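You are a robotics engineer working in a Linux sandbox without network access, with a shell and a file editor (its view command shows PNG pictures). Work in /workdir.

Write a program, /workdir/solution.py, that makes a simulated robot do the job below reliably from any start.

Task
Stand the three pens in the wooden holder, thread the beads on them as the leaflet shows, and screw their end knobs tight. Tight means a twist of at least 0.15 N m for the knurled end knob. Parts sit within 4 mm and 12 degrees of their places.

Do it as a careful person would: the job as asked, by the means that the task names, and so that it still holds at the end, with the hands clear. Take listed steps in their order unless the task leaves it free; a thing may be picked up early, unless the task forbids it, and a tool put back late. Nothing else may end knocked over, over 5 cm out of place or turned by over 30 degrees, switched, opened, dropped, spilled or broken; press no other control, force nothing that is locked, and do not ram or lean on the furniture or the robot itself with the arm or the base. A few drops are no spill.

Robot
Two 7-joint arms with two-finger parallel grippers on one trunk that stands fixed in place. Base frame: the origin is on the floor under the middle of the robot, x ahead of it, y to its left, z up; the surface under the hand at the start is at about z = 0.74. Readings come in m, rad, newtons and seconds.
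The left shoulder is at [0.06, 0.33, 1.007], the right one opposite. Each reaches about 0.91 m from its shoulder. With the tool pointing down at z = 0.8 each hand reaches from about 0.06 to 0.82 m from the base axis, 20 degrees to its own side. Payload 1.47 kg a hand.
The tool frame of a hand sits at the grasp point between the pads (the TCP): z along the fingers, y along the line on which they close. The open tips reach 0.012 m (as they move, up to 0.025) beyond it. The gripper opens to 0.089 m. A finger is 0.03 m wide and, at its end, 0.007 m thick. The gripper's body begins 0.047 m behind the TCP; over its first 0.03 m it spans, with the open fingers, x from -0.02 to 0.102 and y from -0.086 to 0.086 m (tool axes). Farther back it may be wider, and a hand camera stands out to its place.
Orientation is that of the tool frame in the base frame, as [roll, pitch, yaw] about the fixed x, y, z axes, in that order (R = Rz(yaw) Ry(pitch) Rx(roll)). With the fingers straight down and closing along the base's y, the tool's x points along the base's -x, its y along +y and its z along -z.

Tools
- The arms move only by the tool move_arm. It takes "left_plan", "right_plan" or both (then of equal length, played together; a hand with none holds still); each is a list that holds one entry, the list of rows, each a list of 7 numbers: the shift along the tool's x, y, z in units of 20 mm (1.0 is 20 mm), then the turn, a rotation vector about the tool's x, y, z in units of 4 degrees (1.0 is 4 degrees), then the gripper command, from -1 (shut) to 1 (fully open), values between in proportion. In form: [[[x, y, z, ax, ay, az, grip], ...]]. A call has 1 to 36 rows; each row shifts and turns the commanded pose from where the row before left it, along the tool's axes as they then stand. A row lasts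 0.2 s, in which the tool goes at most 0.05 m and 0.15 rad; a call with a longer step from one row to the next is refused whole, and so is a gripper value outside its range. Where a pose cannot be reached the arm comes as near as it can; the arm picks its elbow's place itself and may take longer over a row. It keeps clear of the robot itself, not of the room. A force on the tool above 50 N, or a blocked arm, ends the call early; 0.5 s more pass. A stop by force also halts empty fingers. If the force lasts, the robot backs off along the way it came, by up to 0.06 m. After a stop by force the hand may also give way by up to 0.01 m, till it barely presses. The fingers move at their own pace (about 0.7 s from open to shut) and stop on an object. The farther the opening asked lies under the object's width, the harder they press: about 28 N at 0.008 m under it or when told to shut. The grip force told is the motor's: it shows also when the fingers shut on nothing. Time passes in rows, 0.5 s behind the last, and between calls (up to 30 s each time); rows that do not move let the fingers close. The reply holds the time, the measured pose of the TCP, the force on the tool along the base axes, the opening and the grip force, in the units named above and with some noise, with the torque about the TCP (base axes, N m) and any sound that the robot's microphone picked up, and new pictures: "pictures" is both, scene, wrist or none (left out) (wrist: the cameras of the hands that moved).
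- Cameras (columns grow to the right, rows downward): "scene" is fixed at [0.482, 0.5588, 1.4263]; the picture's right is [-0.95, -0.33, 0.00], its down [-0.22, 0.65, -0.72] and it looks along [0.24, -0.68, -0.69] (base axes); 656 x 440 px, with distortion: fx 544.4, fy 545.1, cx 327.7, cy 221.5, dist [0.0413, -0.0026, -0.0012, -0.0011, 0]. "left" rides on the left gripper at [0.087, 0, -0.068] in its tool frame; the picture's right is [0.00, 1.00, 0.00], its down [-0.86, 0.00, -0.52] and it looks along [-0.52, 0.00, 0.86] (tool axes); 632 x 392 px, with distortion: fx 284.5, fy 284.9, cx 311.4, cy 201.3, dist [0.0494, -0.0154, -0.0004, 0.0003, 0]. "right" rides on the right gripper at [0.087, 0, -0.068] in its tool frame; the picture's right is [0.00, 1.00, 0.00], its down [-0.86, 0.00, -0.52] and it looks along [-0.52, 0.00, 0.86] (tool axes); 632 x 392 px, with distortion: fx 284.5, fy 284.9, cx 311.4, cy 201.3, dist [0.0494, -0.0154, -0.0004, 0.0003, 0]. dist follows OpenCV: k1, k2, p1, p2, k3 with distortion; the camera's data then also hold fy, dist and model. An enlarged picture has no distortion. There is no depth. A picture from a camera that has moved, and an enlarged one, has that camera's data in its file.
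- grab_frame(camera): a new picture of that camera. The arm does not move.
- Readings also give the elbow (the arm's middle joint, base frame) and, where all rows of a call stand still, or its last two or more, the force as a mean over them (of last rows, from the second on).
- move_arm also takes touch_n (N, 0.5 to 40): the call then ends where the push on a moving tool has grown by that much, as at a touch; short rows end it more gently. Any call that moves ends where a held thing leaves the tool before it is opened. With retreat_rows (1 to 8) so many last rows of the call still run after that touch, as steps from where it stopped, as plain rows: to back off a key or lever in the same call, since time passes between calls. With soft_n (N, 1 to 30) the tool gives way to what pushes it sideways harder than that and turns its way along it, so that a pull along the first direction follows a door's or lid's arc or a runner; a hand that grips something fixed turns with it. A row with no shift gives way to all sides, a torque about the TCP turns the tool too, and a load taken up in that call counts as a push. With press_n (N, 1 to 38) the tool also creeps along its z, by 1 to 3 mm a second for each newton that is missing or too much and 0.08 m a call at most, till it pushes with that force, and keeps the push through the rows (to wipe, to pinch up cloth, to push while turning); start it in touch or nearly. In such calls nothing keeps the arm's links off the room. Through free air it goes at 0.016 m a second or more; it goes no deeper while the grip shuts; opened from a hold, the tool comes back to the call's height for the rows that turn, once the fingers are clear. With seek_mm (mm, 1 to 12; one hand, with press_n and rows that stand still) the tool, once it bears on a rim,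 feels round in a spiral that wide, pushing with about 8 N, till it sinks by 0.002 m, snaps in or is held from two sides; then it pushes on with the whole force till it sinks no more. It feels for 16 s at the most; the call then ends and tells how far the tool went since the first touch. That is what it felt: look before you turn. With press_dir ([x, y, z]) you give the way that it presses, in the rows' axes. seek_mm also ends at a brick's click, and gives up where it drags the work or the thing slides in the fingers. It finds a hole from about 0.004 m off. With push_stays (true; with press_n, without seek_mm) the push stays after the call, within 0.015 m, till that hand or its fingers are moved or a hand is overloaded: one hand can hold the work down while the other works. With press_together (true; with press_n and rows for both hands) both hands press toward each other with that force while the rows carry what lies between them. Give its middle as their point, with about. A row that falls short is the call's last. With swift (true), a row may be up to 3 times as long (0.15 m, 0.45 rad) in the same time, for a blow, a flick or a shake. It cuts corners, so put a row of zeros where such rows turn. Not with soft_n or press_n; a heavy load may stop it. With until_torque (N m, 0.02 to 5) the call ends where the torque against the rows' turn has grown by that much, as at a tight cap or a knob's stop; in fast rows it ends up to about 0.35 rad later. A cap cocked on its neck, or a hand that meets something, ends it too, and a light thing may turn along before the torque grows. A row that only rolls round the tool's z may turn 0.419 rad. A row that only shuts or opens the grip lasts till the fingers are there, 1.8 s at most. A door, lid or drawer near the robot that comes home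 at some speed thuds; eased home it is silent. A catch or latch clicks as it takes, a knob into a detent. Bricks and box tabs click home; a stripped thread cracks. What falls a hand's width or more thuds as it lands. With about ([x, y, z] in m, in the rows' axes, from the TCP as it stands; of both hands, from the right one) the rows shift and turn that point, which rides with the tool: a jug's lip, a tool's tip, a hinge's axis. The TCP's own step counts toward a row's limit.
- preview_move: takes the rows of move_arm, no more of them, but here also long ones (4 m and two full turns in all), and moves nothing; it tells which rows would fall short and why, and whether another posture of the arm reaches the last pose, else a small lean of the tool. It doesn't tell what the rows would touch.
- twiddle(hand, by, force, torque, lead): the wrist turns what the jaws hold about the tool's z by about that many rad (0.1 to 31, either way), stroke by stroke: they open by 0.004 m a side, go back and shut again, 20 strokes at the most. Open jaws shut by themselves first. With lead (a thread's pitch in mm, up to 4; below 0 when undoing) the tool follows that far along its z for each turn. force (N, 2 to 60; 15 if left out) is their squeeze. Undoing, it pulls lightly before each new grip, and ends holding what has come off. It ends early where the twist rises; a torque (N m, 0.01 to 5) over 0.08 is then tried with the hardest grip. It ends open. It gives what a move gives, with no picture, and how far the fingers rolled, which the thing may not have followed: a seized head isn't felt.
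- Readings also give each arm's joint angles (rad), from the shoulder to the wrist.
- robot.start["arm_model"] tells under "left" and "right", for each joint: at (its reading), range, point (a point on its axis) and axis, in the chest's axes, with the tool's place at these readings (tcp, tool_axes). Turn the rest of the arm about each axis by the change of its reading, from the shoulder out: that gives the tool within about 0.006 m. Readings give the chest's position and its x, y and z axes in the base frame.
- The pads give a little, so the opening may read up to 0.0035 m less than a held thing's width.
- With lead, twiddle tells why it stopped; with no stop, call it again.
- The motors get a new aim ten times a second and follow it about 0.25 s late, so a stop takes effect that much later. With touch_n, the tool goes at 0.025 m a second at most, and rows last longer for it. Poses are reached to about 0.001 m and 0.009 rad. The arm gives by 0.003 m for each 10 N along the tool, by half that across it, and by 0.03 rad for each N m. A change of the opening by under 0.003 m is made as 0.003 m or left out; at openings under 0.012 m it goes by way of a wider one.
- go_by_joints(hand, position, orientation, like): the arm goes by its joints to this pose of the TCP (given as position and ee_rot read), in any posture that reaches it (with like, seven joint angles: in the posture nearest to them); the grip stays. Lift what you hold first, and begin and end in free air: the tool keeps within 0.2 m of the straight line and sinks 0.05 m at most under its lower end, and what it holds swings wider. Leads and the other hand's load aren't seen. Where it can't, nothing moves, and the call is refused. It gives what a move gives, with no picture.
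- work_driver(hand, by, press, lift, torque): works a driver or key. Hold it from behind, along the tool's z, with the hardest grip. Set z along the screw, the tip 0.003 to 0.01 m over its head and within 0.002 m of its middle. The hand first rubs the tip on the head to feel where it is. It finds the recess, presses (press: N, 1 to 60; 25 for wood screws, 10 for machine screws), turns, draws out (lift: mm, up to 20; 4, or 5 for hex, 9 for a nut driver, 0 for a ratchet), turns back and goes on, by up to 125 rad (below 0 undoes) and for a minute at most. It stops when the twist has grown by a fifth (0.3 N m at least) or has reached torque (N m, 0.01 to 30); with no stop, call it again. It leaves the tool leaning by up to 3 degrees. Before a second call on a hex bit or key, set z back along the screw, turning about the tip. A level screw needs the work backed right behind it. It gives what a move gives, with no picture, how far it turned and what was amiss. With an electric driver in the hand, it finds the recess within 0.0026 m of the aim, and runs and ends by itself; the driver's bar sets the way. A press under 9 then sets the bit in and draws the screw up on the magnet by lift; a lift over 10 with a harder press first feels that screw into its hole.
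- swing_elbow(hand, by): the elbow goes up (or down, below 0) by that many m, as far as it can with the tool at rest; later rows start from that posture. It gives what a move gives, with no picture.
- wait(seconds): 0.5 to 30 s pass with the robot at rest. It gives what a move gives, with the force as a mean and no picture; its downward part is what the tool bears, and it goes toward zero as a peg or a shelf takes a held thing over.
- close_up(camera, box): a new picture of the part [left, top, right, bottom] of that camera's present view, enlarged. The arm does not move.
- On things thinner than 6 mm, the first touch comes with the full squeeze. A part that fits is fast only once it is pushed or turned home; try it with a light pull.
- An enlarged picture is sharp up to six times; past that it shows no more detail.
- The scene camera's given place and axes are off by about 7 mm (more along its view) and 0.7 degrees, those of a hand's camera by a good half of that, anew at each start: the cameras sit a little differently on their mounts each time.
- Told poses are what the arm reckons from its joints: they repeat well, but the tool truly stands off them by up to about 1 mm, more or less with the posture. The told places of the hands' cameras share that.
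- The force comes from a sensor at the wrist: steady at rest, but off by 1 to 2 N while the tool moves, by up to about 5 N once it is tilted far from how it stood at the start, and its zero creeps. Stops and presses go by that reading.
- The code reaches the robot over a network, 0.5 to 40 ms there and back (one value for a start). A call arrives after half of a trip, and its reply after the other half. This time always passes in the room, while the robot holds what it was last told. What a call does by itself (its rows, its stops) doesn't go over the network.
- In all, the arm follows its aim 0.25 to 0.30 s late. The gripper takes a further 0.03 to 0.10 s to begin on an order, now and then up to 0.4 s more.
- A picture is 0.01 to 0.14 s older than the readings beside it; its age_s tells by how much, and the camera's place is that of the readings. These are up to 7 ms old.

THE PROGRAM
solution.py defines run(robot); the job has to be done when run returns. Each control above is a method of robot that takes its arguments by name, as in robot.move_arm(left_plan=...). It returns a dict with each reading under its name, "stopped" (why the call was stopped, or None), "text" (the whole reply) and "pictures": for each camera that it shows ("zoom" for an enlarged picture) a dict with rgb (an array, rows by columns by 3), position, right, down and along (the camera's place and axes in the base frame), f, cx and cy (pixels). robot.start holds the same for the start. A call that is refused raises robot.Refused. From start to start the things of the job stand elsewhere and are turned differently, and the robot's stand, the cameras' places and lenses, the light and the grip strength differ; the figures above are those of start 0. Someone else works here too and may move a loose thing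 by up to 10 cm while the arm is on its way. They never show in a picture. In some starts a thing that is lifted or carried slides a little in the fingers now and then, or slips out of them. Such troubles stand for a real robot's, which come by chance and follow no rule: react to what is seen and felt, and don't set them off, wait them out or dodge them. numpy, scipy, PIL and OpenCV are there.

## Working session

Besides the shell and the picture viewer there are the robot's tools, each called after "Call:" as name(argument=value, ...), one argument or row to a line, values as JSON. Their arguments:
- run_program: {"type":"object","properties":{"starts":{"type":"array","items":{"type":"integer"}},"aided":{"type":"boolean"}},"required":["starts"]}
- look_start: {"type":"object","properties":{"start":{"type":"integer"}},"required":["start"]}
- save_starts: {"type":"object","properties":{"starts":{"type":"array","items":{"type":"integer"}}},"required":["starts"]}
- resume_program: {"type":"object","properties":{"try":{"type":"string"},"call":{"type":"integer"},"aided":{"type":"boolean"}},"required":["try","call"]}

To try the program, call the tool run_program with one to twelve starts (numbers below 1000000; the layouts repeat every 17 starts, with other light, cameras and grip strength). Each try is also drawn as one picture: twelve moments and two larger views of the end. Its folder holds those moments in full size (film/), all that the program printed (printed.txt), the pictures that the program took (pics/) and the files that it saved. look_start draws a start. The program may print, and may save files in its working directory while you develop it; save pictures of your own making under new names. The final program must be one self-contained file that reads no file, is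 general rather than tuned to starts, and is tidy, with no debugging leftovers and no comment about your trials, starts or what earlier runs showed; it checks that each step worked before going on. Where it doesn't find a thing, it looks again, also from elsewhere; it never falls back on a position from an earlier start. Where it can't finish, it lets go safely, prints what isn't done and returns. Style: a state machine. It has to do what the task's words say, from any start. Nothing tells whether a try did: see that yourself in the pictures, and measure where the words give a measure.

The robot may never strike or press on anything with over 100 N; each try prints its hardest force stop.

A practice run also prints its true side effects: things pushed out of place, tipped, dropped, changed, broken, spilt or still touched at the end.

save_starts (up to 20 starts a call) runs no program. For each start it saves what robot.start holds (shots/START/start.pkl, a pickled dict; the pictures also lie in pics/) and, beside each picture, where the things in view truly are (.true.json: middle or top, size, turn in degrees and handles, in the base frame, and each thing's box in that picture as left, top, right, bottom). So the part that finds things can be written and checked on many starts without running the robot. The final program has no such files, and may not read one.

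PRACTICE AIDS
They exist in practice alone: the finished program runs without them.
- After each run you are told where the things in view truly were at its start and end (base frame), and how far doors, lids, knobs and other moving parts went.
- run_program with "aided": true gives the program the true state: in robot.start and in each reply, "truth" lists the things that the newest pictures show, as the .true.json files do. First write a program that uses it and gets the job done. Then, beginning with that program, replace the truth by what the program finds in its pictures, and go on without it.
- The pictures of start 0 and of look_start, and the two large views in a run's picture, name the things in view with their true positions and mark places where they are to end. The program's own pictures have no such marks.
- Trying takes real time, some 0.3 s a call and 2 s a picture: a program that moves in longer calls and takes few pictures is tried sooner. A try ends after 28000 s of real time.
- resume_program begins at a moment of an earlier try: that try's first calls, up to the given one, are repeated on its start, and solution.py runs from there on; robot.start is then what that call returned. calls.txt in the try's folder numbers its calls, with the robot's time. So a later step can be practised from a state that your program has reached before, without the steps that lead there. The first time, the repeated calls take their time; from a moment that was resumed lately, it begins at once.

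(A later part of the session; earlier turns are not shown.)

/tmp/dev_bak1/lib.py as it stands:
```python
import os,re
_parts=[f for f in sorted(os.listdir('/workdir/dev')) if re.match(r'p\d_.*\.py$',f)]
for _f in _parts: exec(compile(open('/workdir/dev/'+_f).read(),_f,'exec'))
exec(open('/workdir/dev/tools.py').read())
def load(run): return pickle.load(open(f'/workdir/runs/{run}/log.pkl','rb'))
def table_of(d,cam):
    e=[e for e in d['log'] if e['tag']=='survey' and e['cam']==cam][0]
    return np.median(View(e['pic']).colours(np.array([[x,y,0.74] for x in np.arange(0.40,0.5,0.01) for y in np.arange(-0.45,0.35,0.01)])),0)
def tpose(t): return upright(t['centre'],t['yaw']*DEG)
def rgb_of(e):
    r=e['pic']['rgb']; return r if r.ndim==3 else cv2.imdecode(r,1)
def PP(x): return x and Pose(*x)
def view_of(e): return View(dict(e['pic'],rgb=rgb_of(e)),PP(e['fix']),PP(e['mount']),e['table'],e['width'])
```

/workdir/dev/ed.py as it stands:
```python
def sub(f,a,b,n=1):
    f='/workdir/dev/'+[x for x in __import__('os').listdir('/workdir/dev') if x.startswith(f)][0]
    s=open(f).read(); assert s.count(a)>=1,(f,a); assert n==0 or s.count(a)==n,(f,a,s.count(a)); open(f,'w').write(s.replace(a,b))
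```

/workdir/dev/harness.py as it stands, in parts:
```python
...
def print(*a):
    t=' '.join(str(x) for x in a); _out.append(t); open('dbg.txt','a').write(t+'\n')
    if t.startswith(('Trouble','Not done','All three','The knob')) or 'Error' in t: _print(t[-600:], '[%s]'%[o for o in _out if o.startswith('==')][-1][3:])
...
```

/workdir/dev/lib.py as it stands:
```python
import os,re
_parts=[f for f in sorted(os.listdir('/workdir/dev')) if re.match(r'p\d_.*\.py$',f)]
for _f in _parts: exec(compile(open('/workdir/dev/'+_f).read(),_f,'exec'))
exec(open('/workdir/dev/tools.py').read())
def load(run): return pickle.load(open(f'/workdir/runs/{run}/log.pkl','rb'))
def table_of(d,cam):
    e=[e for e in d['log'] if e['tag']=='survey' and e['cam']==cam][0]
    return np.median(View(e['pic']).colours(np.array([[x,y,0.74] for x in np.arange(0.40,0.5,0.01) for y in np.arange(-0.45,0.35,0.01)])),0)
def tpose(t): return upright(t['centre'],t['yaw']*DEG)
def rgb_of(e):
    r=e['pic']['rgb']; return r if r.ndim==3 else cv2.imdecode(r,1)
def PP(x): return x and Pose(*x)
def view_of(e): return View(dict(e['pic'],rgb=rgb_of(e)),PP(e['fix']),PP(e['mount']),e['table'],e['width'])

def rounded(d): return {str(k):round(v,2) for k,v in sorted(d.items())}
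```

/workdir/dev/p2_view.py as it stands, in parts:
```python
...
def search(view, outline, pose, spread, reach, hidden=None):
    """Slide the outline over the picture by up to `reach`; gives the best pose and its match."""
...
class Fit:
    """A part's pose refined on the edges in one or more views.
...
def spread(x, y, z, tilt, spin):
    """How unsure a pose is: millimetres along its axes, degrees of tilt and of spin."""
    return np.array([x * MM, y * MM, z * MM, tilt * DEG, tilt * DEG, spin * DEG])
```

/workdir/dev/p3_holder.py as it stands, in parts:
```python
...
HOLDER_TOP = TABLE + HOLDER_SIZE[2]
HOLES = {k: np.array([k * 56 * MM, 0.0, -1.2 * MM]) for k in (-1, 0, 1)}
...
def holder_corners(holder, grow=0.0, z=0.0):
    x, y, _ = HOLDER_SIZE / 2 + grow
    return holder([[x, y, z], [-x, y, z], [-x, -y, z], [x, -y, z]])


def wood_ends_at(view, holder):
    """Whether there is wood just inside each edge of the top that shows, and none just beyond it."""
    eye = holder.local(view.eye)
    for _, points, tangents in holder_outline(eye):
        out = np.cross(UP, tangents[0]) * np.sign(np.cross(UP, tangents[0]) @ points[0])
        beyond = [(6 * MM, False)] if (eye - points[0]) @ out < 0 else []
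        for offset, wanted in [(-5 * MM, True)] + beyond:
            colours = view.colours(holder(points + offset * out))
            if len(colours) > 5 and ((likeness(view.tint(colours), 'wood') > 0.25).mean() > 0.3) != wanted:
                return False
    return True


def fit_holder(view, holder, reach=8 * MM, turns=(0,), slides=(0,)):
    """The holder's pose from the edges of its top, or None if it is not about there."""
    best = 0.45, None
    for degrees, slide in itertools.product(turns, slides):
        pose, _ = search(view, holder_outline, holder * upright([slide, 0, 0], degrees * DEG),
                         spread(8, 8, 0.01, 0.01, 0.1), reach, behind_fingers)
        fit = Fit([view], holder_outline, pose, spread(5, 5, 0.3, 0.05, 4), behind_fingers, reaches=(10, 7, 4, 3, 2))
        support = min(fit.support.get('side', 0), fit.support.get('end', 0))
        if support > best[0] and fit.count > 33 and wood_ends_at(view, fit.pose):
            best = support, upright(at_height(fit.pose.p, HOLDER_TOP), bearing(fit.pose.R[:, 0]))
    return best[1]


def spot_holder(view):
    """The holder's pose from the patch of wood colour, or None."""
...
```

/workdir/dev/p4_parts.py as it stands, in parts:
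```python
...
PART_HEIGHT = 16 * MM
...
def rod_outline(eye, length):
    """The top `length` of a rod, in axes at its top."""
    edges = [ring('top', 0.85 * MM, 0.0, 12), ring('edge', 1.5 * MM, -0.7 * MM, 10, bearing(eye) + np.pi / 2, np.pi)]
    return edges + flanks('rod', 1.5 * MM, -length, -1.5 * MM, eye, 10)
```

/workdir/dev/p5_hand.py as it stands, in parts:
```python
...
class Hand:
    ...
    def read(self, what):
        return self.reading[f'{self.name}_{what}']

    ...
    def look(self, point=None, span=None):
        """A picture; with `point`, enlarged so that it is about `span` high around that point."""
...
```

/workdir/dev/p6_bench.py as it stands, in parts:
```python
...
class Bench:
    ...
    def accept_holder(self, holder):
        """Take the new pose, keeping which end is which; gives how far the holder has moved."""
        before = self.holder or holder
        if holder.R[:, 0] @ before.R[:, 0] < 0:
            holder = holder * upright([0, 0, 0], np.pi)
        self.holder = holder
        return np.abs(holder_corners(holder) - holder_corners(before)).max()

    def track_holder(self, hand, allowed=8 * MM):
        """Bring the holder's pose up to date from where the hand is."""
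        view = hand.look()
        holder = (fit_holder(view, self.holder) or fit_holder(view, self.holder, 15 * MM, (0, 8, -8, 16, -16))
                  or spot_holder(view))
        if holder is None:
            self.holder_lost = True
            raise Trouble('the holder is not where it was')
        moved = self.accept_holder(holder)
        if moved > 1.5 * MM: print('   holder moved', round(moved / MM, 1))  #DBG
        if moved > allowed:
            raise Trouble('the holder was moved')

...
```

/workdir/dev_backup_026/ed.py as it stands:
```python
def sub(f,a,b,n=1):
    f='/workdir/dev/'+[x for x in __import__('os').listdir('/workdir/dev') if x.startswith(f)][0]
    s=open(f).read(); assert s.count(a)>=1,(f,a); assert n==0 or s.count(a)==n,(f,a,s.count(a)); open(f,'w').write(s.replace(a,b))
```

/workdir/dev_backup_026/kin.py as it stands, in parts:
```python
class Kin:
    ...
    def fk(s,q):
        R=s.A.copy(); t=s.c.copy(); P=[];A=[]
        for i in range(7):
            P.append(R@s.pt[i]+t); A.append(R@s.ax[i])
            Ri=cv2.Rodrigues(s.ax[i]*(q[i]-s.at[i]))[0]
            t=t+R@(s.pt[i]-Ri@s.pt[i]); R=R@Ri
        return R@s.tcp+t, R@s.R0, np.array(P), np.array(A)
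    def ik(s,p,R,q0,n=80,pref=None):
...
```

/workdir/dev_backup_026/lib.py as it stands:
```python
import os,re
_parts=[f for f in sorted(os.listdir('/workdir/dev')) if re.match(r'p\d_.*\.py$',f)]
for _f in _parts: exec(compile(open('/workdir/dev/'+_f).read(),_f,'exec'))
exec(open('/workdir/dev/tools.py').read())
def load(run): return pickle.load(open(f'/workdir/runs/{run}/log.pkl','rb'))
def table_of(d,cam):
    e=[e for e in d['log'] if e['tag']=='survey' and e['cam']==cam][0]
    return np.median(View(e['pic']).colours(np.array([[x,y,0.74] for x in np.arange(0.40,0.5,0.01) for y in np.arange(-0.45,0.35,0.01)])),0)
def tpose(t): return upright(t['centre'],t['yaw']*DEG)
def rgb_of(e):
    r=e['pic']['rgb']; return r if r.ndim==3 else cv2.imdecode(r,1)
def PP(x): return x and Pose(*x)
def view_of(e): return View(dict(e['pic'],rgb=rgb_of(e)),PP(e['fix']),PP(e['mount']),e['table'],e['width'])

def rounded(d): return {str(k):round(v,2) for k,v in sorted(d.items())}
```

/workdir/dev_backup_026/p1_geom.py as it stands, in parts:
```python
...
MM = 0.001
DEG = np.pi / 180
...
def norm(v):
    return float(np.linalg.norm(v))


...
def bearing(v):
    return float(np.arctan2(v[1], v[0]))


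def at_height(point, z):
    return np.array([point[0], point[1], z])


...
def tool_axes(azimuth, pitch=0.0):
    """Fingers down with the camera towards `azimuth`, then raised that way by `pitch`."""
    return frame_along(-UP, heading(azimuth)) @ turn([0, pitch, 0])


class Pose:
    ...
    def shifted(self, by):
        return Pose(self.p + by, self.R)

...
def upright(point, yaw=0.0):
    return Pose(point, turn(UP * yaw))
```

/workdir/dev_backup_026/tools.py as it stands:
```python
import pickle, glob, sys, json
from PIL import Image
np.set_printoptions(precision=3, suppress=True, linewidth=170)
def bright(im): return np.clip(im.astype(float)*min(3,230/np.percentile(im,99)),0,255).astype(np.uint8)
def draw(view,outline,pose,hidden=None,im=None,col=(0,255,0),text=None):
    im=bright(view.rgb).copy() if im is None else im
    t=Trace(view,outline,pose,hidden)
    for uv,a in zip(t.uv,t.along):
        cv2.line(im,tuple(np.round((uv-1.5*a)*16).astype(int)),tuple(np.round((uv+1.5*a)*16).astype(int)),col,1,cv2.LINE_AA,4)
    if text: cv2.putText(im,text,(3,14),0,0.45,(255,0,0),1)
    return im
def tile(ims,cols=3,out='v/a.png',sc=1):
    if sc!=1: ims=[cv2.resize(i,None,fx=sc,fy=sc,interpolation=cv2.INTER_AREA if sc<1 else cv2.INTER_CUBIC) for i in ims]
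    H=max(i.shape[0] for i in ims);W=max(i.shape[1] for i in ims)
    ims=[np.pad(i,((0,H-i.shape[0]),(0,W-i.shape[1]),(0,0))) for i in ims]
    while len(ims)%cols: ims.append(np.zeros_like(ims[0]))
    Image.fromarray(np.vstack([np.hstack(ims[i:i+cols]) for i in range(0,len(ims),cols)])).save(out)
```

View /workdir/v/a.png

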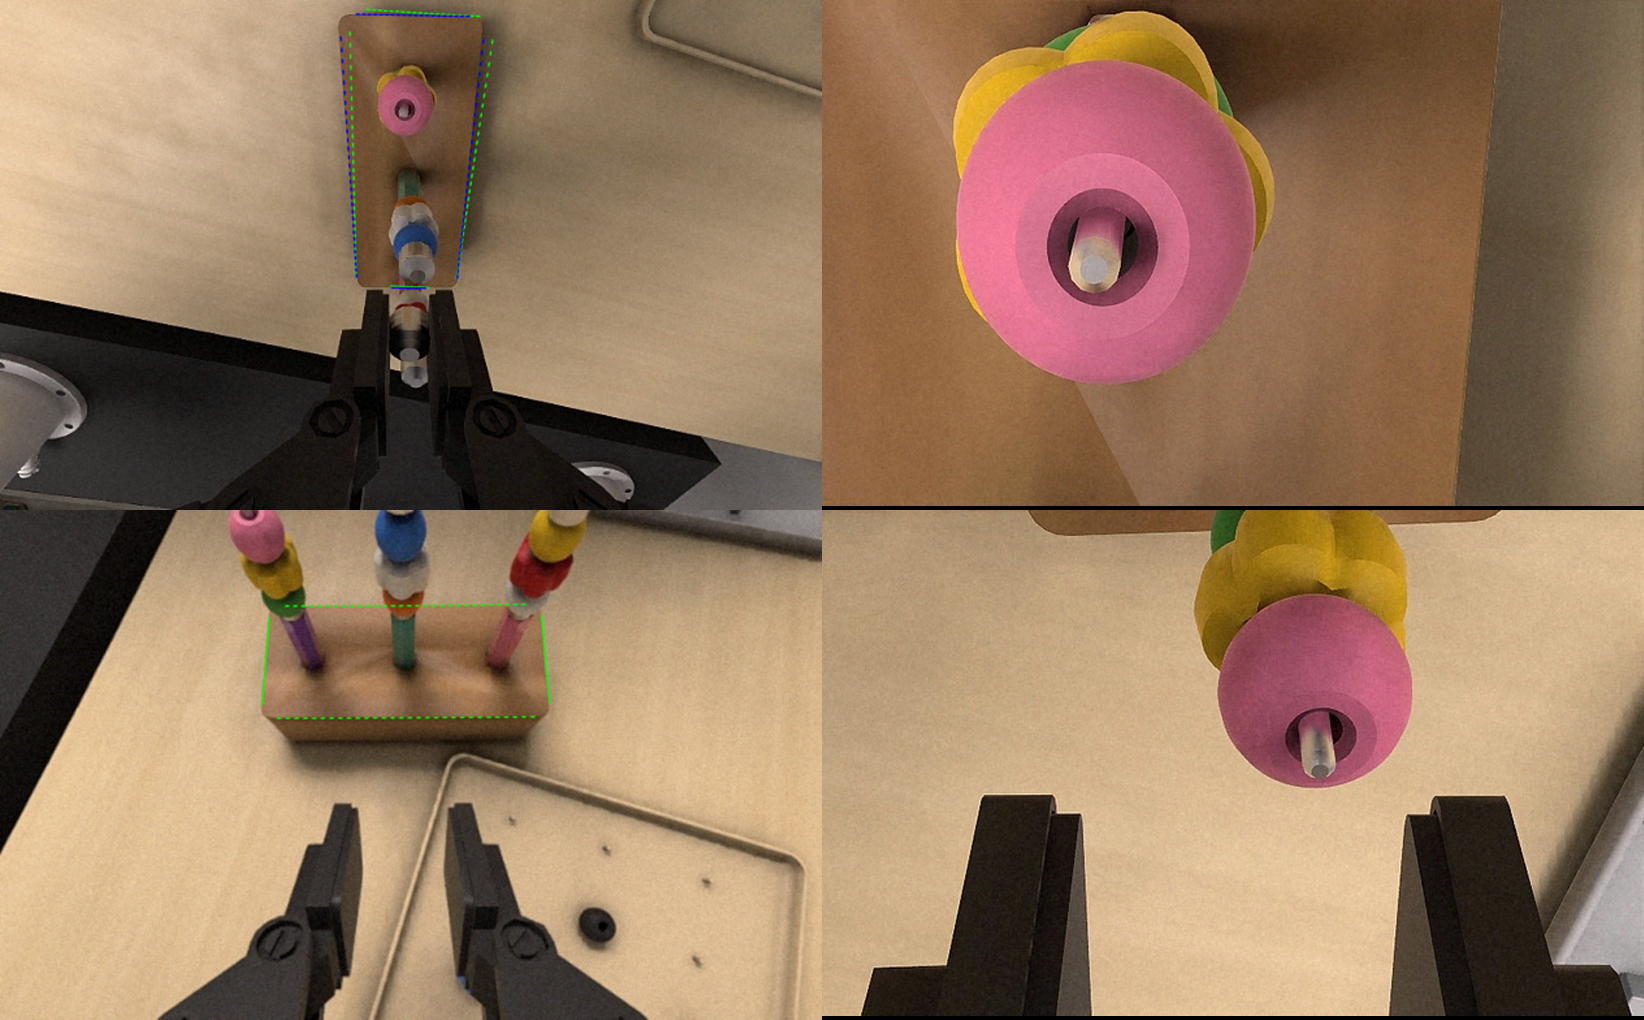

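```bash
cd /workdir && cp -r dev dev_backup_029 && python - <<'E'
exec(open('dev/ed.py').read())
sub('p3','''def fit_holder(view, holder, reach=8 * MM, turns=(0,), slides=(0,)):
    """The holder's pose from the edges of its top, or None if it is not about there."""
    best = 0.45, None
    for degrees, slide in itertools.product(turns, slides):
        pose, _ = search(view, holder_outline, holder * upright([slide, 0, 0], degrees * DEG),
                         spread(8, 8, 0.01, 0.01, 0.1), reach, behind_fingers)
        fit = Fit([view], holder_outline, pose, spread(5, 5, 0.3, 0.05, 4), behind_fingers, reaches=(10, 7, 4, 3, 2))
        support = min(fit.support.get('side', 0), fit.support.get('end', 0))
        if support > best[0] and fit.count > 33 and wood_ends_at(view, fit.pose):
            best = support, upright(at_height(fit.pose.p, HOLDER_TOP), bearing(fit.pose.R[:, 0]))
    return best[1]
''','''def settle_holder(view, holder, reaches):
    """How well the edges of the holder's top are found near that pose, and the pose that fits them."""
    fit = Fit([view], holder_outline, holder, spread(5, 5, 0.3, 0.05, 4), behind_fingers, reaches=reaches)
    support = min(fit.support.get('side', 0), fit.support.get('end', 0)) * (fit.count > 33)
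    return support, upright(at_height(fit.pose.p, HOLDER_TOP), bearing(fit.pose.R[:, 0]))


def fit_holder(view, holder, reach=8 * MM, turns=(0,), slides=(0,)):
    """The holder's pose from the edges of its top, or None if it is not about there."""
    best = 0.45, None
    for degrees, slide in itertools.product(turns, slides):
        pose, _ = search(view, holder_outline, holder * upright([slide, 0, 0], degrees * DEG),
                         spread(8, 8, 0.01, 0.01, 0.1), reach, behind_fingers)
        support, pose = settle_holder(view, pose, (10, 7, 4, 3, 2))
        if support > best[0] and wood_ends_at(view, pose):
            best = support, pose
    return best[1]


def follow_holder(view, holder):
    """The holder's pose if it is about where it was, else wherever the picture shows it, or None."""
    support, pose = max((settle_holder(view, holder, (first, 3, 2)) for first in (3, 6)), key=lambda pair: pair[0])
    if support > 0.6:
        return pose
    return fit_holder(view, holder, 15 * MM, (0, 8, -8, 16, -16)) or spot_holder(view)
''')
sub('p6','''        view = hand.look()
        holder = (fit_holder(view, self.holder) or fit_holder(view, self.holder, 15 * MM, (0, 8, -8, 16, -16))
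                  or spot_holder(view))
''','''        holder = follow_holder(hand.look(), self.holder)
''')
E
cat > dev/t15.py <<'E'
exec(open('/workdir/dev/lib.py').read())
for run in sys.argv[1:]:
    d=load(run); sup=[]; errs=[]; wood=0; n=0
    for i,e in enumerate(d['log']):
        if not e['tag'].endswith('track_holder'): continue
        t=[x for x in e['truth'] or [] if 'holder' in x['name']]
        if not t: continue
        T=upright(at_height(t[0]['centre'],HOLDER_TOP),t[0]['yaw']*DEG); v=view_of(e); H=PP(e['holder']); n+=1
        if T.R[:,0]@H.R[:,0]<0: T=T*upright([0,0,0],np.pi)
        def err(p): return -1 if p is None else round(np.abs(holder_corners(p)-holder_corners(T)).max()/MM,1)
        s=[settle_holder(v,H,(f,3,2)) for f in (3,6)]; sup.append(max(x[0] for x in s)); p=follow_holder(v,H); errs.append(err(p))
        w=wood_ends_at(v,T); wood+=not w
        wrong=[round(max(settle_holder(v,T*upright([x*MM,y*MM,0],a*DEG),(f,3,2))[0]*(err(settle_holder(v,T*upright([x*MM,y*MM,0],a*DEG),(f,3,2))[1])>4) for f in (3,6)),2) for x,y,a in ((12,0,0),(-12,0,0),(0,10,0),(0,-10,0),(0,0,8))]
        if sup[-1]<0.65 or not 0<=errs[-1]<2.5 or not w or max(wrong)>0.55: print('  ',i,e['tag'][:25],'prior',err(H),[(round(a,2),err(b)) for a,b in s],errs[-1],w,wrong)
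    print(run,n,'support',np.percentile(sup,[0,10,50]),'err',np.percentile(errs,[50,90,100]),'wood fails',wood)
E
python dev/t15.py 027_start0 027_start4 027_start8 027_start11 027_start12 027_start13
```

```text
   24 stand_pen/track_holder prior 0.5 [(0.61, np.float64(0.8)), (0.61, np.float64(0.8))] 0.8 True [np.float64(0.26), np.float64(0.3), np.float64(0.27), np.float64(0.44), np.float64(0.36)]
   28 check_part/track_holder prior 0.8 [(0.72, np.float64(0.5)), (0.7, np.float64(0.6))] 0.5 True [np.float64(0.4), np.float64(0.4), np.float64(0.37), np.float64(0.62), np.float64(0.38)]
   34 stand_pen/track_holder prior 0.6 [(0.64, np.float64(0.3)), (0.64, np.float64(0.3))] 0.3 True [np.float64(0.33), np.float64(0.36), np.float64(0.34), np.float64(0.5), np.float64(0.38)]
   38 check_part/track_holder prior 0.9 [(0.68, np.float64(0.6)), (0.68, np.float64(0.5))] 0.5 True [np.float64(0.32), np.float64(0.61), np.float64(0.28), np.float64(0.46), np.float64(0.43)]
   44 stand_pen/track_holder prior 0.5 [(0.75, np.float64(0.6)), (0.75, np.float64(0.6))] 0.6 True [np.float64(0.41), np.float64(0.65), np.float64(0.32), np.float64(0.49), np.float64(0.49)]
   48 stand_pen/track_holder prior 0.6 [(0.74, np.float64(0.8)), (0.75, np.float64(0.8))] 0.8 True [np.float64(0.31), np.float64(0.57), np.float64(0.42), np.float64(0.47), np.float64(0.39)]
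   52 stand_pen/track_holder prior 0.5 [(0.74, np.float64(0.4)), (0.74, np.float64(0.4))] 0.4 True [np.float64(0.34), np.float64(0.6), np.float64(0.4), np.float64(0.52), np.float64(0.45)]
   60 stand_pen/track_holder prior 0.8 [(0.71, np.float64(0.8)), (0.71, np.float64(0.8))] 0.8 True [np.float64(0.36), np.float64(0.64), np.float64(0.37), np.float64(0.45), np.float64(0.47)]
   64 stand_pen/track_holder prior 0.8 [(0.74, np.float64(0.7)), (0.74, np.float64(0.8))] 0.7 True [np.float64(0.38), np.float64(0.59), np.float64(0.36), np.float64(0.49), np.float64(0.47)]
   68 stand_pen/track_holder prior 0.8 [(0.73, np.float64(0.9)), (0.73, np.float64(0.9))] 0.9 True [np.float64(0.34), np.float64(0.6), np.float64(0.39), np.float64(0.5), np.float64(0.41)]
   72 stand_pen/track_holder prior 0.8 [(0.73, np.float64(0.8)), (0.73, np.float64(0.8))] 0.8 True [np.float64(0.34), np.float64(0.61), np.float64(0.33), np.float64(0.59), np.float64(0.47)]
027_start0 14 support [0.613 0.654 0.734] err [0.75 0.87 1.4 ] wood fails 0
   28 check_part/track_holder prior 1.8 [(0.73, np.float64(1.5)), (0.73, np.float64(1.5))] 1.5 True [np.float64(0.36), np.float64(0.3), np.float64(0.57), np.float64(0.25), np.float64(0.34)]
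   34 stand_pen/track_holder prior 1.5 [(0.71, np.float64(1.6)), (0.75, np.float64(1.8))] 1.8 True [np.float64(0.36), np.float64(0.36), np.float64(0.57), np.float64(0.33), np.float64(0.45)]
   38 check_part/track_holder prior 1.6 [(0.77, np.float64(1.1)), (0.76, np.float64(1.1))] 1.1 True [np.float64(0.47), np.float64(0.27), np.float64(0.61), np.float64(0.17), np.float64(0.41)]
   44 stand_pen/track_holder prior 1.2 [(0.76, np.float64(1.4)), (0.76, np.float64(1.4))] 1.4 True [np.float64(0.5), np.float64(0.28), np.float64(0.61), np.float64(0.27), np.float64(0.43)]
   48 check_part/track_holder prior 1.5 [(0.73, np.float64(0.4)), (0.73, np.float64(0.4))] 0.4 True [np.float64(0.62), np.float64(0.39), np.float64(0.59), np.float64(0.24), np.float64(0.52)]
   65 thread_bead/bring_over_ro prior 0.6 [(0.64, np.float64(0.4)), (0.64, np.float64(0.4))] 0.4 True [np.float64(0.39), np.float64(0.4), np.float64(0.26), np.float64(0.5), np.float64(0.33)]
   74 thread_bead/bring_over_ro prior 0.4 [(0.88, np.float64(0.7)), (0.88, np.float64(0.7))] 0.7 True [np.float64(0.57), np.float64(0.37), np.float64(0.24), np.float64(0.44), np.float64(0.35)]
   92 thread_bead/bring_over_ro prior 0.5 [(0.59, np.float64(0.5)), (0.58, np.float64(0.5))] 0.5 True [np.float64(0.3), np.float64(0.45), np.float64(0.24), np.float64(0.4), np.float64(0.32)]
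   120 thread_bead/bring_over_ro prior 0.8 [(0.55, np.float64(0.9)), (0.51, np.float64(0.8))] 0.8 True [np.float64(0.3), np.float64(0.38), np.float64(0.29), np.float64(0.45), np.float64(0.42)]
   143 hold_pen/track_holder prior 1.4 [(0.86, np.float64(1.5)), (0.85, np.float64(1.5))] 1.5 True [np.float64(0.36), np.float64(0.34), np.float64(0.34), np.float64(0.57), np.float64(0.39)]
   149 start_knob/bring_over_rod prior 2.3 [(0.6, np.float64(1.6)), (0.6, np.float64(1.6))] 1.6 True [np.float64(0.57), np.float64(0.5), np.float64(0.29), np.float64(0.46), np.float64(0.47)]
   154 hold_pen/track_holder prior 1.6 [(0.85, np.float64(1.5)), (0.85, np.float64(1.5))] 1.5 False [np.float64(0.27), np.float64(0.28), np.float64(0.25), np.float64(0.65), np.float64(0.35)]
   160 start_knob/bring_over_rod prior 2.4 [(0.85, np.float64(1.3)), (0.86, np.float64(1.3))] 1.3 False [np.float64(0.53), np.float64(0.55), np.float64(0.33), np.float64(0.53), np.float64(0.4)]
027_start4 22 support [0.552 0.608 0.764] err [0.9 1.5 1.8] wood fails 2
   48 check_part/track_holder prior 2.2 [(0.82, np.float64(1.8)), (0.82, np.float64(1.8))] 1.8 True [np.float64(0.56), np.float64(0.36), np.float64(0.54), np.float64(0.22), np.float64(0.44)]
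   64 thread_bead/bring_over_ro prior 2.4 [(0.8, np.float64(1.8)), (0.79, np.float64(1.8))] 1.8 True [np.float64(0.36), np.float64(0.31), np.float64(0.19), np.float64(0.57), np.float64(0.27)]
   91 thread_bead/bring_over_ro prior 1.9 [(0.66, np.float64(2.2)), (0.66, np.float64(2.2))] 2.2 True [np.float64(0.27), np.float64(0.61), np.float64(0.2), np.float64(0.49), np.float64(0.32)]
   119 thread_bead/bring_over_ro prior 1.8 [(0.56, np.float64(2.0)), (0.55, np.float64(2.0))] 2.0 True [np.float64(0.41), np.float64(0.36), np.float64(0.17), np.float64(0.5), np.float64(0.3)]
027_start8 23 support [0.56  0.681 0.806] err [1.8 2.2 2.4] wood fails 0
   28 stand_pen/track_holder prior 1.8 [(0.62, np.float64(1.4)), (0.63, np.float64(1.4))] 1.4 True [np.float64(0.27), np.float64(0.41), np.float64(0.41), np.float64(0.34), np.float64(0.4)]
   32 stand_pen/track_holder prior 1.7 [(0.61, np.float64(1.0)), (0.63, np.float64(1.0))] 1.0 True [np.float64(0.25), np.float64(0.31), np.float64(0.39), np.float64(0.33), np.float64(0.31)]
   36 stand_pen/track_holder prior 1.0 [(0.64, np.float64(0.7)), (0.64, np.float64(0.7))] 0.7 True [np.float64(0.25), np.float64(0.37), np.float64(0.34), np.float64(0.39), np.float64(0.38)]
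   40 check_part/track_holder prior 1.1 [(0.64, np.float64(1.0)), (0.64, np.float64(1.0))] 1.0 True [np.float64(0.3), np.float64(0.47), np.float64(0.37), np.float64(0.46), np.float64(0.42)]
   60 stand_pen/track_holder prior 1.7 [(0.81, np.float64(1.9)), (0.82, np.float64(1.9))] 1.9 True [np.float64(0.37), np.float64(0.57), np.float64(0.45), np.float64(0.45), np.float64(0.41)]
   64 check_part/track_holder prior 2.5 [(0.83, np.float64(0.8)), (0.83, np.float64(0.8))] 0.8 True [np.float64(0.47), np.float64(0.71), np.float64(0.47), np.float64(0.47), np.float64(0.49)]
   86 thread_bead/bring_over_ro prior 0.8 [(0.91, np.float64(0.6)), (0.92, np.float64(0.6))] 0.6 True [np.float64(0.48), np.float64(0.44), np.float64(0.58), np.float64(0.47), np.float64(0.41)]
   95 thread_bead/bring_over_ro prior 0.6 [(0.97, np.float64(0.6)), (0.97, np.float64(0.6))] 0.6 True [np.float64(0.34), np.float64(0.52), np.float64(0.59), np.float64(0.24), np.float64(0.44)]
   104 thread_bead/bring_over_ro prior 0.6 [(0.97, np.float64(0.8)), (0.97, np.float64(0.8))] 0.8 True [np.float64(0.3), np.float64(0.54), np.float64(0.6), np.float64(0.31), np.float64(0.62)]
   113 thread_bead/bring_over_ro prior 0.8 [(0.8, np.float64(0.7)), (0.81, np.float64(0.7))] 0.7 True [np.float64(0.37), np.float64(0.51), np.float64(0.6), np.float64(0.35), np.float64(0.42)]
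   150 thread_bead/bring_over_ro prior 0.4 [(0.66, np.float64(1.2)), (0.64, np.float64(1.2))] 1.2 True [np.float64(0.53), np.float64(0.43), np.float64(0.57), np.float64(0.44), np.float64(0.41)]
   159 thread_bead/bring_over_ro prior 1.2 [(0.87, np.float64(0.9)), (0.88, np.float64(0.9))] 0.9 True [np.float64(0.23), np.float64(0.42), np.float64(0.55), np.float64(0.32), np.float64(0.62)]
   173 hold_pen/track_holder prior 0.2 [(0.83, np.float64(0.6)), (0.83, np.float64(0.7))] 0.6 True [np.float64(0.33), np.float64(0.31), np.float64(0.6), np.float64(0.38), np.float64(0.39)]
   179 start_knob/bring_over_rod prior 1.8 [(0.6, np.float64(0.9)), (0.6, np.float64(0.9))] 0.9 True [np.float64(0.42), np.float64(0.44), np.float64(0.48), np.float64(0.33), np.float64(0.43)]
   184 hold_pen/track_holder prior 0.9 [(0.81, np.float64(1.2)), (0.82, np.float64(1.2))] 1.2 False [np.float64(0.33), np.float64(0.29), np.float64(0.63), np.float64(0.3), np.float64(0.3)]
027_start11 25 support [0.604 0.633 0.818] err [0.8  1.36 1.9 ] wood fails 1
   22 stand_pen/track_holder prior 0.6 [(0.55, np.float64(0.6)), (0.55, np.float64(0.6))] 0.6 True [np.float64(0.13), np.float64(0.14), np.float64(0.35), np.float64(0.61), np.float64(0.3)]
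   30 stand_pen/track_holder prior 1.2 [(0.6, np.float64(0.7)), (0.6, np.float64(0.7))] 0.7 True [np.float64(0.16), np.float64(0.18), np.float64(0.35), np.float64(0.45), np.float64(0.32)]
   34 stand_pen/track_holder prior 0.7 [(0.69, np.float64(0.9)), (0.68, np.float64(0.9))] 0.9 True [np.float64(0.16), np.float64(0.18), np.float64(0.29), np.float64(0.66), np.float64(0.32)]
   38 stand_pen/track_holder prior 0.9 [(0.6, np.float64(0.4)), (0.6, np.float64(0.4))] 0.4 True [np.float64(0.14), np.float64(0.18), np.float64(0.33), np.float64(0.62), np.float64(0.32)]
   42 stand_pen/track_holder prior 1.3 [(0.63, np.float64(1.7)), (0.61, np.float64(1.7))] 1.7 True [np.float64(0.16), np.float64(0.18), np.float64(0.32), np.float64(0.34), np.float64(0.34)]
   46 stand_pen/track_holder prior 1.7 [(0.63, np.float64(1.6)), (0.65, np.float64(1.5))] 1.5 True [np.float64(0.18), np.float64(0.17), np.float64(0.28), np.float64(0.34), np.float64(0.37)]
   50 stand_pen/track_holder prior 1.5 [(0.65, np.float64(1.3)), (0.66, np.float64(1.3))] 1.3 True [np.float64(0.16), np.float64(0.23), np.float64(0.2), np.float64(0.62), np.float64(0.37)]
027_start12 10 support [0.555 0.595 0.653] err [1.1  1.93 2.2 ] wood fails 0
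   28 stand_pen/track_holder prior 1.5 [(0.65, np.float64(0.6)), (0.65, np.float64(0.6))] 0.6 True [np.float64(0.24), np.float64(0.37), np.float64(0.34), np.float64(0.45), np.float64(0.37)]
027_start13 10 support [0.646 0.65  0.716] err [0.7  0.93 1.2 ] wood fails 0
```

```bash
cd /workdir && python - <<'E'
exec(open('dev/ed.py').read())
sub('p3','''    if support > 0.6:
        return pose
''','''    if support > 0.55 and holder_shift(pose, holder) < 3.5 * MM:
        return pose
''')
sub('p3','''def wood_ends_at(''','''def holder_shift(a, b):
    return np.abs(holder_corners(a) - holder_corners(b)).max()


def wood_ends_at(''')
sub('p6','''        return np.abs(holder_corners(holder) - holder_corners(before)).max()
''','''        return holder_shift(holder, before)
''')
E
cat > dev/t16.py <<'E'
exec(open('/workdir/dev/lib.py').read())
rng=np.random.default_rng(0)
for run in sys.argv[1:]:
    d=load(run); k=0
    for i,e in enumerate(d['log']):
        if not e['tag'].endswith('see_rod'): continue
        v=view_of(e); H=PP(e['holder']); layer=min(k//3,3); k+=1; seat=0.832+(layer+.5)*0.016
        g=upright(at_height(H(HOLES[e['hole']]),0.886))
        def outline(eye): return rod_outline(eye, min(0.886 - seat + PART_HEIGHT / 2, 15 * MM))
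        res=[]
        for off in [(0,0)]+[(4*np.cos(a),4*np.sin(a)) for a in np.arange(5)*1.2566]:
            gg=g.shifted(np.r_[off,0]*MM)
            pose,m=search(v,outline,gg,spread(3,3,.01,.01,.01),7*MM)
            f=Fit([v],outline,pose,spread(1,1,.1,1,.01),reaches=(4,3,2)); res.append((f.share,f.pose.p,m))
        b=max(res,key=lambda r:r[0])
        print(run[-7:],layer,((b[1]-g.p)[:2]/MM).round(1),' '.join('%.2f/%.1f'%(r[0],norm(r[1]-b[1])/MM) for r in res), round(b[2],2))
E
python dev/t16.py 027_start4 027_start8 027_start11 022_start0
```

```text
_start4 0 [ 0.2 -0.2] 0.84/0.0 0.85/0.0 0.84/0.0 0.84/0.0 0.84/0.0 0.84/0.0 0.91
_start4 0 [-0.1 -0.1] 0.84/0.0 0.85/0.0 0.84/0.0 0.84/0.0 0.84/0.0 0.84/0.0 0.89
_start4 0 [0.7 2.8] 0.86/0.0 0.86/0.0 0.86/0.0 0.85/0.0 0.85/0.0 0.86/0.0 0.5
_start4 1 [-0.7 -1.7] 0.87/0.0 0.87/0.0 0.87/0.0 0.88/0.0 0.87/0.0 0.88/0.0 0.73
_start4 1 [-0.2 -1.6] 0.86/0.0 0.85/0.0 0.86/0.0 0.86/0.0 0.85/0.0 0.85/0.0 0.74
_start4 1 [0.9 2.2] 0.86/0.0 0.86/0.0 0.86/0.0 0.86/0.0 0.86/0.0 0.86/0.0 0.71
_start4 2 [-1.8 -1.4] 0.84/0.0 0.84/0.0 0.84/0.0 0.84/0.0 0.84/0.0 0.84/0.0 0.85
_start4 2 [-0.3  1. ] 0.84/0.0 0.84/0.0 0.84/0.0 0.84/0.0 0.84/0.0 0.84/0.0 0.79
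_start4 2 [-0.7  2.3] 0.85/0.0 0.85/0.0 0.85/0.0 0.85/0.0 0.85/0.0 0.85/0.0 0.78
_start4 3 [-2.1 -1.8] 0.87/0.0 0.86/0.0 0.86/0.0 0.87/0.0 0.87/0.0 0.87/0.0 0.93
_start4 3 [-1.2 -1.8] 0.89/0.0 0.89/0.0 0.88/0.0 0.88/0.0 0.88/0.0 0.89/0.0 0.87
_start4 3 [-3.6  7.8] 0.50/2.5 0.57/2.9 0.86/0.0 0.86/0.0 0.53/2.9 0.48/9.3 0.82
_start8 0 [0.4 2.4] 0.88/0.0 0.88/0.0 0.88/0.0 0.88/0.0 0.88/0.0 0.88/0.0 0.72
_start8 0 [-0.1 -0.6] 0.87/0.0 0.87/0.0 0.87/0.0 0.87/0.0 0.87/0.0 0.87/0.0 0.88
_start8 0 [1.6 1.4] 0.83/0.0 0.85/0.0 0.82/0.0 0.85/0.0 0.82/0.0 0.83/0.0 0.82
_start8 1 [0.4 1.8] 0.86/0.0 0.86/0.0 0.86/0.0 0.86/0.0 0.86/0.0 0.86/0.0 0.86
_start8 1 [-1.1  1.4] 0.84/0.0 0.84/0.0 0.84/0.0 0.85/0.0 0.84/0.0 0.85/0.0 0.95
_start8 1 [-0.4 -0.3] 0.79/0.0 0.79/0.0 0.79/0.0 0.79/0.0 0.79/0.0 0.79/0.0 0.81
_start8 2 [-0.7  0.8] 0.83/0.0 0.84/0.0 0.84/0.0 0.84/0.0 0.84/0.0 0.84/0.0 0.9
_start8 2 [-1.2  1.3] 0.84/0.0 0.84/0.0 0.84/0.0 0.84/0.0 0.84/0.0 0.84/0.0 0.89
_start8 2 [1.8 0.7] 0.86/0.0 0.86/0.0 0.86/0.0 0.86/0.0 0.86/0.0 0.86/0.0 0.83
_start8 3 [0.1 1.9] 0.86/0.0 0.86/0.0 0.86/0.0 0.86/0.0 0.86/0.0 0.86/0.0 0.85
_start8 3 [-1.1  1.7] 0.85/0.0 0.85/0.0 0.86/0.0 0.85/0.0 0.85/0.0 0.86/0.0 0.82
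_start8 3 [1.7 2.3] 0.88/0.0 0.87/0.0 0.88/0.0 0.88/0.0 0.87/0.0 0.87/0.0 0.87
start11 0 [ 0.2 -0.3] 0.86/0.0 0.86/0.0 0.86/0.0 0.85/0.0 0.86/0.0 0.86/0.0 0.8
start11 0 [ 0.1 -0.3] 0.86/0.0 0.86/0.0 0.86/0.0 0.86/0.0 0.86/0.0 0.86/0.0 0.91
start11 0 [-0.4 -0.3] 0.87/0.0 0.87/0.0 0.87/0.0 0.87/0.0 0.87/0.0 0.87/0.0 0.89
start11 1 [-0.  -0.7] 0.81/0.0 0.80/0.0 0.80/0.0 0.80/0.0 0.78/0.0 0.81/0.0 0.73
start11 1 [ 0.1 -1.1] 0.86/0.0 0.86/0.0 0.86/0.0 0.86/0.0 0.86/0.0 0.86/0.0 0.79
start11 1 [-0.1 -1.3] 0.86/0.0 0.86/0.0 0.86/0.0 0.86/0.0 0.86/0.0 0.86/0.0 0.89
start11 2 [-0.5  1.7] 0.87/0.0 0.87/0.0 0.87/0.0 0.87/0.0 0.87/0.0 0.87/0.0 0.82
start11 2 [-1.4  1.1] 0.88/0.0 0.87/0.0 0.88/0.0 0.88/0.0 0.88/0.0 0.88/0.0 0.58
start11 2 [0.3 1. ] 0.89/0.0 0.89/0.0 0.88/0.0 0.88/0.0 0.89/0.0 0.88/0.0 0.89
start11 3 [1.1 1.1] 0.86/0.0 0.86/0.0 0.86/0.0 0.86/0.0 0.85/0.0 0.86/0.0 0.86
start11 3 [-2.1  0.4] 0.84/0.0 0.84/0.0 0.84/0.0 0.84/0.0 0.84/0.0 0.84/0.0 0.82
_start0 0 [-1.4 -1.5] 0.83/0.0 0.83/0.0 0.83/0.0 0.83/0.0 0.82/0.0 0.83/0.0 0.84
_start0 0 [ 0.7 -3.9] 0.87/0.0 0.87/0.0 0.52/7.5 0.87/0.0 0.87/0.0 0.87/0.0 0.6
_start0 0 [-1.5  2.7] 0.86/0.0 0.86/0.0 0.86/0.0 0.86/0.0 0.86/0.0 0.86/0.0 0.66
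_start0 1 [0.1 0.5] 0.86/0.0 0.86/0.0 0.86/0.0 0.86/0.0 0.86/0.0 0.86/0.0 0.74
_start0 1 [-0.6 -2.1] 0.85/0.0 0.85/0.0 0.85/0.0 0.85/0.0 0.86/0.0 0.85/0.0 0.82
_start0 1 [-0.   0.2] 0.86/0.0 0.86/0.0 0.86/0.0 0.86/0.0 0.86/0.0 0.86/0.0 0.8
_start0 2 [-1.8 -0.2] 0.84/0.0 0.84/0.0 0.84/0.0 0.84/0.0 0.84/0.0 0.84/0.0 0.88
_start0 2 [-0.1 -2.2] 0.86/0.0 0.86/0.0 0.86/0.0 0.87/0.0 0.86/0.0 0.86/0.0 0.64
_start0 2 [0.1 2. ] 0.86/0.0 0.86/0.0 0.86/0.0 0.86/0.0 0.86/0.0 0.87/0.0 0.71
_start0 3 [-3.3  1.8] 0.84/0.0 0.85/0.0 0.84/0.0 0.84/0.0 0.84/0.0 0.84/0.0 0.82
```

```bash
cd /workdir && cat dev/kin.py; grep -n "elbow\|unwind" runs/027_start8/dbg.txt | cut -c1-170 | head -40
```

```text
class Kin:
    def __init__(s, start, hand):
        m=start['arm_model'][hand]
        s.c=np.array(start['chest position']); s.A=np.array(start['chest axes']).T
        s.at=np.array(m['at']); s.rng=np.array(m['range']); s.pt=np.array(m['point']); s.ax=np.array(m['axis'])
        s.ax/=np.linalg.norm(s.ax,axis=1)[:,None]
        s.tcp=np.array(m['tcp']); s.R0=np.array(m['tool_axes']).T
    def fk(s,q):
        R=s.A.copy(); t=s.c.copy(); P=[];A=[]
        for i in range(7):
            P.append(R@s.pt[i]+t); A.append(R@s.ax[i])
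            Ri=cv2.Rodrigues(s.ax[i]*(q[i]-s.at[i]))[0]
            t=t+R@(s.pt[i]-Ri@s.pt[i]); R=R@Ri
        return R@s.tcp+t, R@s.R0, np.array(P), np.array(A)
    def ik(s,p,R,q0,n=80,pref=None):
        q=np.array(q0,float)
        for i in range(n):
            p1,R1,P,A=s.fk(q)
            e=np.r_[p-p1,0.3*cv2.Rodrigues(R@R1.T)[0].ravel()]
            if np.linalg.norm(e)<2e-5 and (pref is None or i>20): break
            J=np.vstack([np.cross(A,p1-P).T,0.3*A.T])
            Ji=J.T@np.linalg.inv(J@J.T+1e-4*np.eye(6))
            d=Ji@e
            if pref is not None and i<=20: d+=0.3*(np.eye(7)-Ji@J)@(pref-q)
            d*=min(1,0.3/max(1e-9,np.abs(d).max()))
            q=np.clip(q+d,s.rng[:,0]+0.03,s.rng[:,1]-0.03)
        return q,np.linalg.norm(e)
    def best(s,p,R,qnow,side,tries=24,seed=0):
        rng=np.random.default_rng(seed); out=[]
        for t in range(tries):
            q0=np.array(qnow,float) if t==0 else np.array([rng.uniform(-1,1.5),rng.uniform(0,1),rng.uniform(-1,1),rng.uniform(1,2.4),rng.uniform(-3,3),rng.uniform(0.5,2),rng.uniform(-3,3)])
            q,e=s.ik(p,R,q0)
            if e>2e-4: continue
            P=s.fk(q)[2]
            margin=np.minimum(q-s.rng[:,0],s.rng[:,1]-q).min()
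            c=0.1*np.abs(q-qnow).sum()+3*max(0,0.4-margin)-3*(P[3][2]-1.2)-3*min(P[4][2],0.95)+5*max(0,0.25-side*P[3][1])+2*max(0,0.4-abs(q[5]))
            out.append((c,q))
        out.sort(key=lambda a:a[0]); return out[0][1] if out else None
def goj(g,h,p,R):
    K=Kin(g.r.start,h); p=np.array(p,float)
    q=K.best(p,R,np.array(g.last[h+'_joint angles']),1 if h=='left' else -1)
    try:
        r=g.call('go_by_joints',hand=h,position=[float(v) for v in p],orientation=[float(v) for v in Rot.from_matrix(R).as_euler('xyz')],like=[float(v) for v in q])
    except g.r.Refused as e:
        print('REFUSED',e,q); return
    p1,R1=g.pose(h)
    print(g.n,h,'goj',p,'err',(p1-p)*1000,np.degrees(logR(R.T@R1)),'want',q,'q',g.last[h+'_joint angles'],g.last['clock'])
    return r
3:   elbow left [0.0479, 0.3521, 1.3038] [0.0479, 0.3521, 1.3038] [ 0.1  -0.52 -0.49]
5:   elbow right [0.0501, -0.36, 1.303] [0.0501, -0.36, 1.303] [-0.17 -0.14  0.84]
8:   elbow left [0.011, 0.367, 1.2981] [0.011, 0.367, 1.2981] [-0.25  0.25  0.14]
182:   elbow right [0.014, -0.396, 1.2938] [0.0131, -0.3719, 1.2981] [ 0.04  0.1  -0.3 ]
196:   unwind left [-0.908, -0.466, 0.77, 2.416, 0.506, 0.986, -0.878] [-0.234, -0.332, 0.159, 2.435, 0.178, 0.895, -0.62] [0.0169, 0.3109, 1.3012] [ 0.62 -0.15 -0.02]
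215:   elbow right [0.0098, -0.375, 1.297] [0.0098, -0.375, 1.297] [-1.43 -0.57 -0.24]
248:   elbow right [0.01, -0.3779, 1.297] [0.01, -0.3779, 1.297] [-1.12 -0.36  0.35]
278:   elbow right [0.0119, -0.381, 1.2959] [0.0119, -0.381, 1.2959] [-0.32 -0.04 -0.7 ]
280:margins {'left elbow': (0.528, 132, 'stand_pen'), 'left': (0.19, 'q7', 76, 'stand_pen'), 'right elbow': (0.396, 348, 'find_part/use/park/travel'), 'right': (0.17, 'q7
```

```bash
cd /workdir && cat > dev/t17.py <<'E'
exec(open('/workdir/dev/lib.py').read()); exec(open('/workdir/dev/kin.py').read())
for run in ('027_start4','027_start8','027_start11'):
    d=load(run); J=d['joints']; last={}
    for n,tag,call,h,q,el,tcp,clock in J:
        if tag.endswith('park/travel') and h in last and not last[h][1].endswith('park/travel') and norm(np.array(tcp)-last[h][6])>0.03 or (tag.endswith('park/travel') and h in last and last[h][2]=='swing_elbow' and norm(np.array(tcp)-last[h][6])>0.03):
            side=1 if h=='left' else -1; K=Kin(d['start'],h); q0=last[h][4]; p,R,_,_=K.fk(q0)
            q0,_=K.ik(at_height(p,max(p[2],0.99)),R,q0)
            q1,e=K.ik(np.array([0.55,0.3*side,0.99]),tool_axes(-25*DEG*side,10*DEG),[0,0,0,2.2,0,1,-0.5])
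            T=[K.fk(q0+t*(q1-q0)) for t in np.linspace(0,1,21)]
            P=np.array([t[0] for t in T]); E=np.array([t[2][3] for t in T])
            print(run[-7:],n,h,q0.round(1),'->',q1.round(1),'z',P[:,2].min().round(2),'y',(P[:,1]*side).min().round(2),(P[:,1]*side).max().round(2),'x',P[:,0].min().round(2),P[:,0].max().round(2),'elb',(E[:,1]*side).max().round(2),'tilt',round(max(np.arccos(-t[1][2,2]) for t in T)/DEG))
        last[h]=(n,tag,call,h,q,el,tcp,clock)
E
python dev/t17.py
```

```text
_start4 9 left [ 0.2 -0.2  0.1  2.3 -0.2  0.6  0.4] -> [ 0.  -0.1  0.   2.1  0.1  1.  -0.4] z 0.99 y 0.2 0.3 x 0.54 0.55 elb 0.33 tilt 25
_start4 46 right [ 0.3 -0.   0.4  2.   0.   1.2 -1. ] -> [ 0.  -0.1  0.   2.1  0.1  1.  -0.4] z 0.99 y 0.03 0.3 x 0.42 0.55 elb 0.33 tilt 10
_start4 138 left [-0.2  0.2  0.6  1.8 -0.1  1.2 -1.4] -> [ 0.  -0.1  0.   2.1  0.1  1.  -0.4] z 0.98 y 0.15 0.3 x 0.55 0.55 elb 0.33 tilt 10
_start4 349 right [ 0.6  0.3  0.1  1.6 -0.   1.2  0.5] -> [ 0.  -0.1  0.   2.1  0.1  1.  -0.4] z 0.99 y -0.04 0.3 x 0.48 0.56 elb 0.33 tilt 10
_start4 374 left [-0.  -0.2  0.8  2.1  0.1  1.2 -2.1] -> [ 0.  -0.1  0.   2.1  0.1  1.  -0.4] z 0.99 y 0.0 0.3 x 0.36 0.55 elb 0.33 tilt 10
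_start4 449 left [-0.1 -0.1  0.8  2.1  0.1  1.2  2.1] -> [ 0.  -0.1  0.   2.1  0.1  1.  -0.4] z 0.99 y 0.0 0.3 x 0.36 0.55 elb 0.33 tilt 10
_start4 454 right [ 0.7 -0.2 -0.1  2.2 -0.   1.2 -1.2] -> [ 0.  -0.1  0.   2.1  0.1  1.  -0.4] z 0.99 y 0.08 0.3 x 0.38 0.55 elb 0.34 tilt 10
_start4 479 left [ 0.2 -0.   0.5  2.   0.   1.2 -2.1] -> [ 0.  -0.1  0.   2.1  0.1  1.  -0.4] z 0.99 y 0.02 0.3 x 0.41 0.55 elb 0.33 tilt 10/workdir/dev/t17.py:11: RuntimeWarning: invalid value encountered in arccos
  print(run[-7:],n,h,q0.round(1),'->',q1.round(1),'z',P[:,2].min().round(2),'y',(P[:,1]*side).min().round(2),(P[:,1]*side).max().round(2),'x',P[:,0].min().round(2),P[:,0].max().round(2),'elb',(E[:,1]*side).max().round(2),'tilt',round(max(np.arccos(-t[1][2,2]) for t in T)/DEG))
Traceback (most recent call last):
  File "/workdir/dev/t17.py", line 11, in <module>
    print(run[-7:],n,h,q0.round(1),'->',q1.round(1),'z',P[:,2].min().round(2),'y',(P[:,1]*side).min().round(2),(P[:,1]*side).max().round(2),'x',P[:,0].min().round(2),P[:,0].max().round(2),'elb',(E[:,1]*side).max().round(2),'tilt',round(max(np.arccos(-t[1][2,2]) for t in T)/DEG))
                                                                                                                                                                                                                                      ~~~~~^^^^^^^^^^^^^^^^^^^^^^^^^^^^^^^^^^^^^^^^^^^
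ValueError: cannot convert float NaN to integer
```

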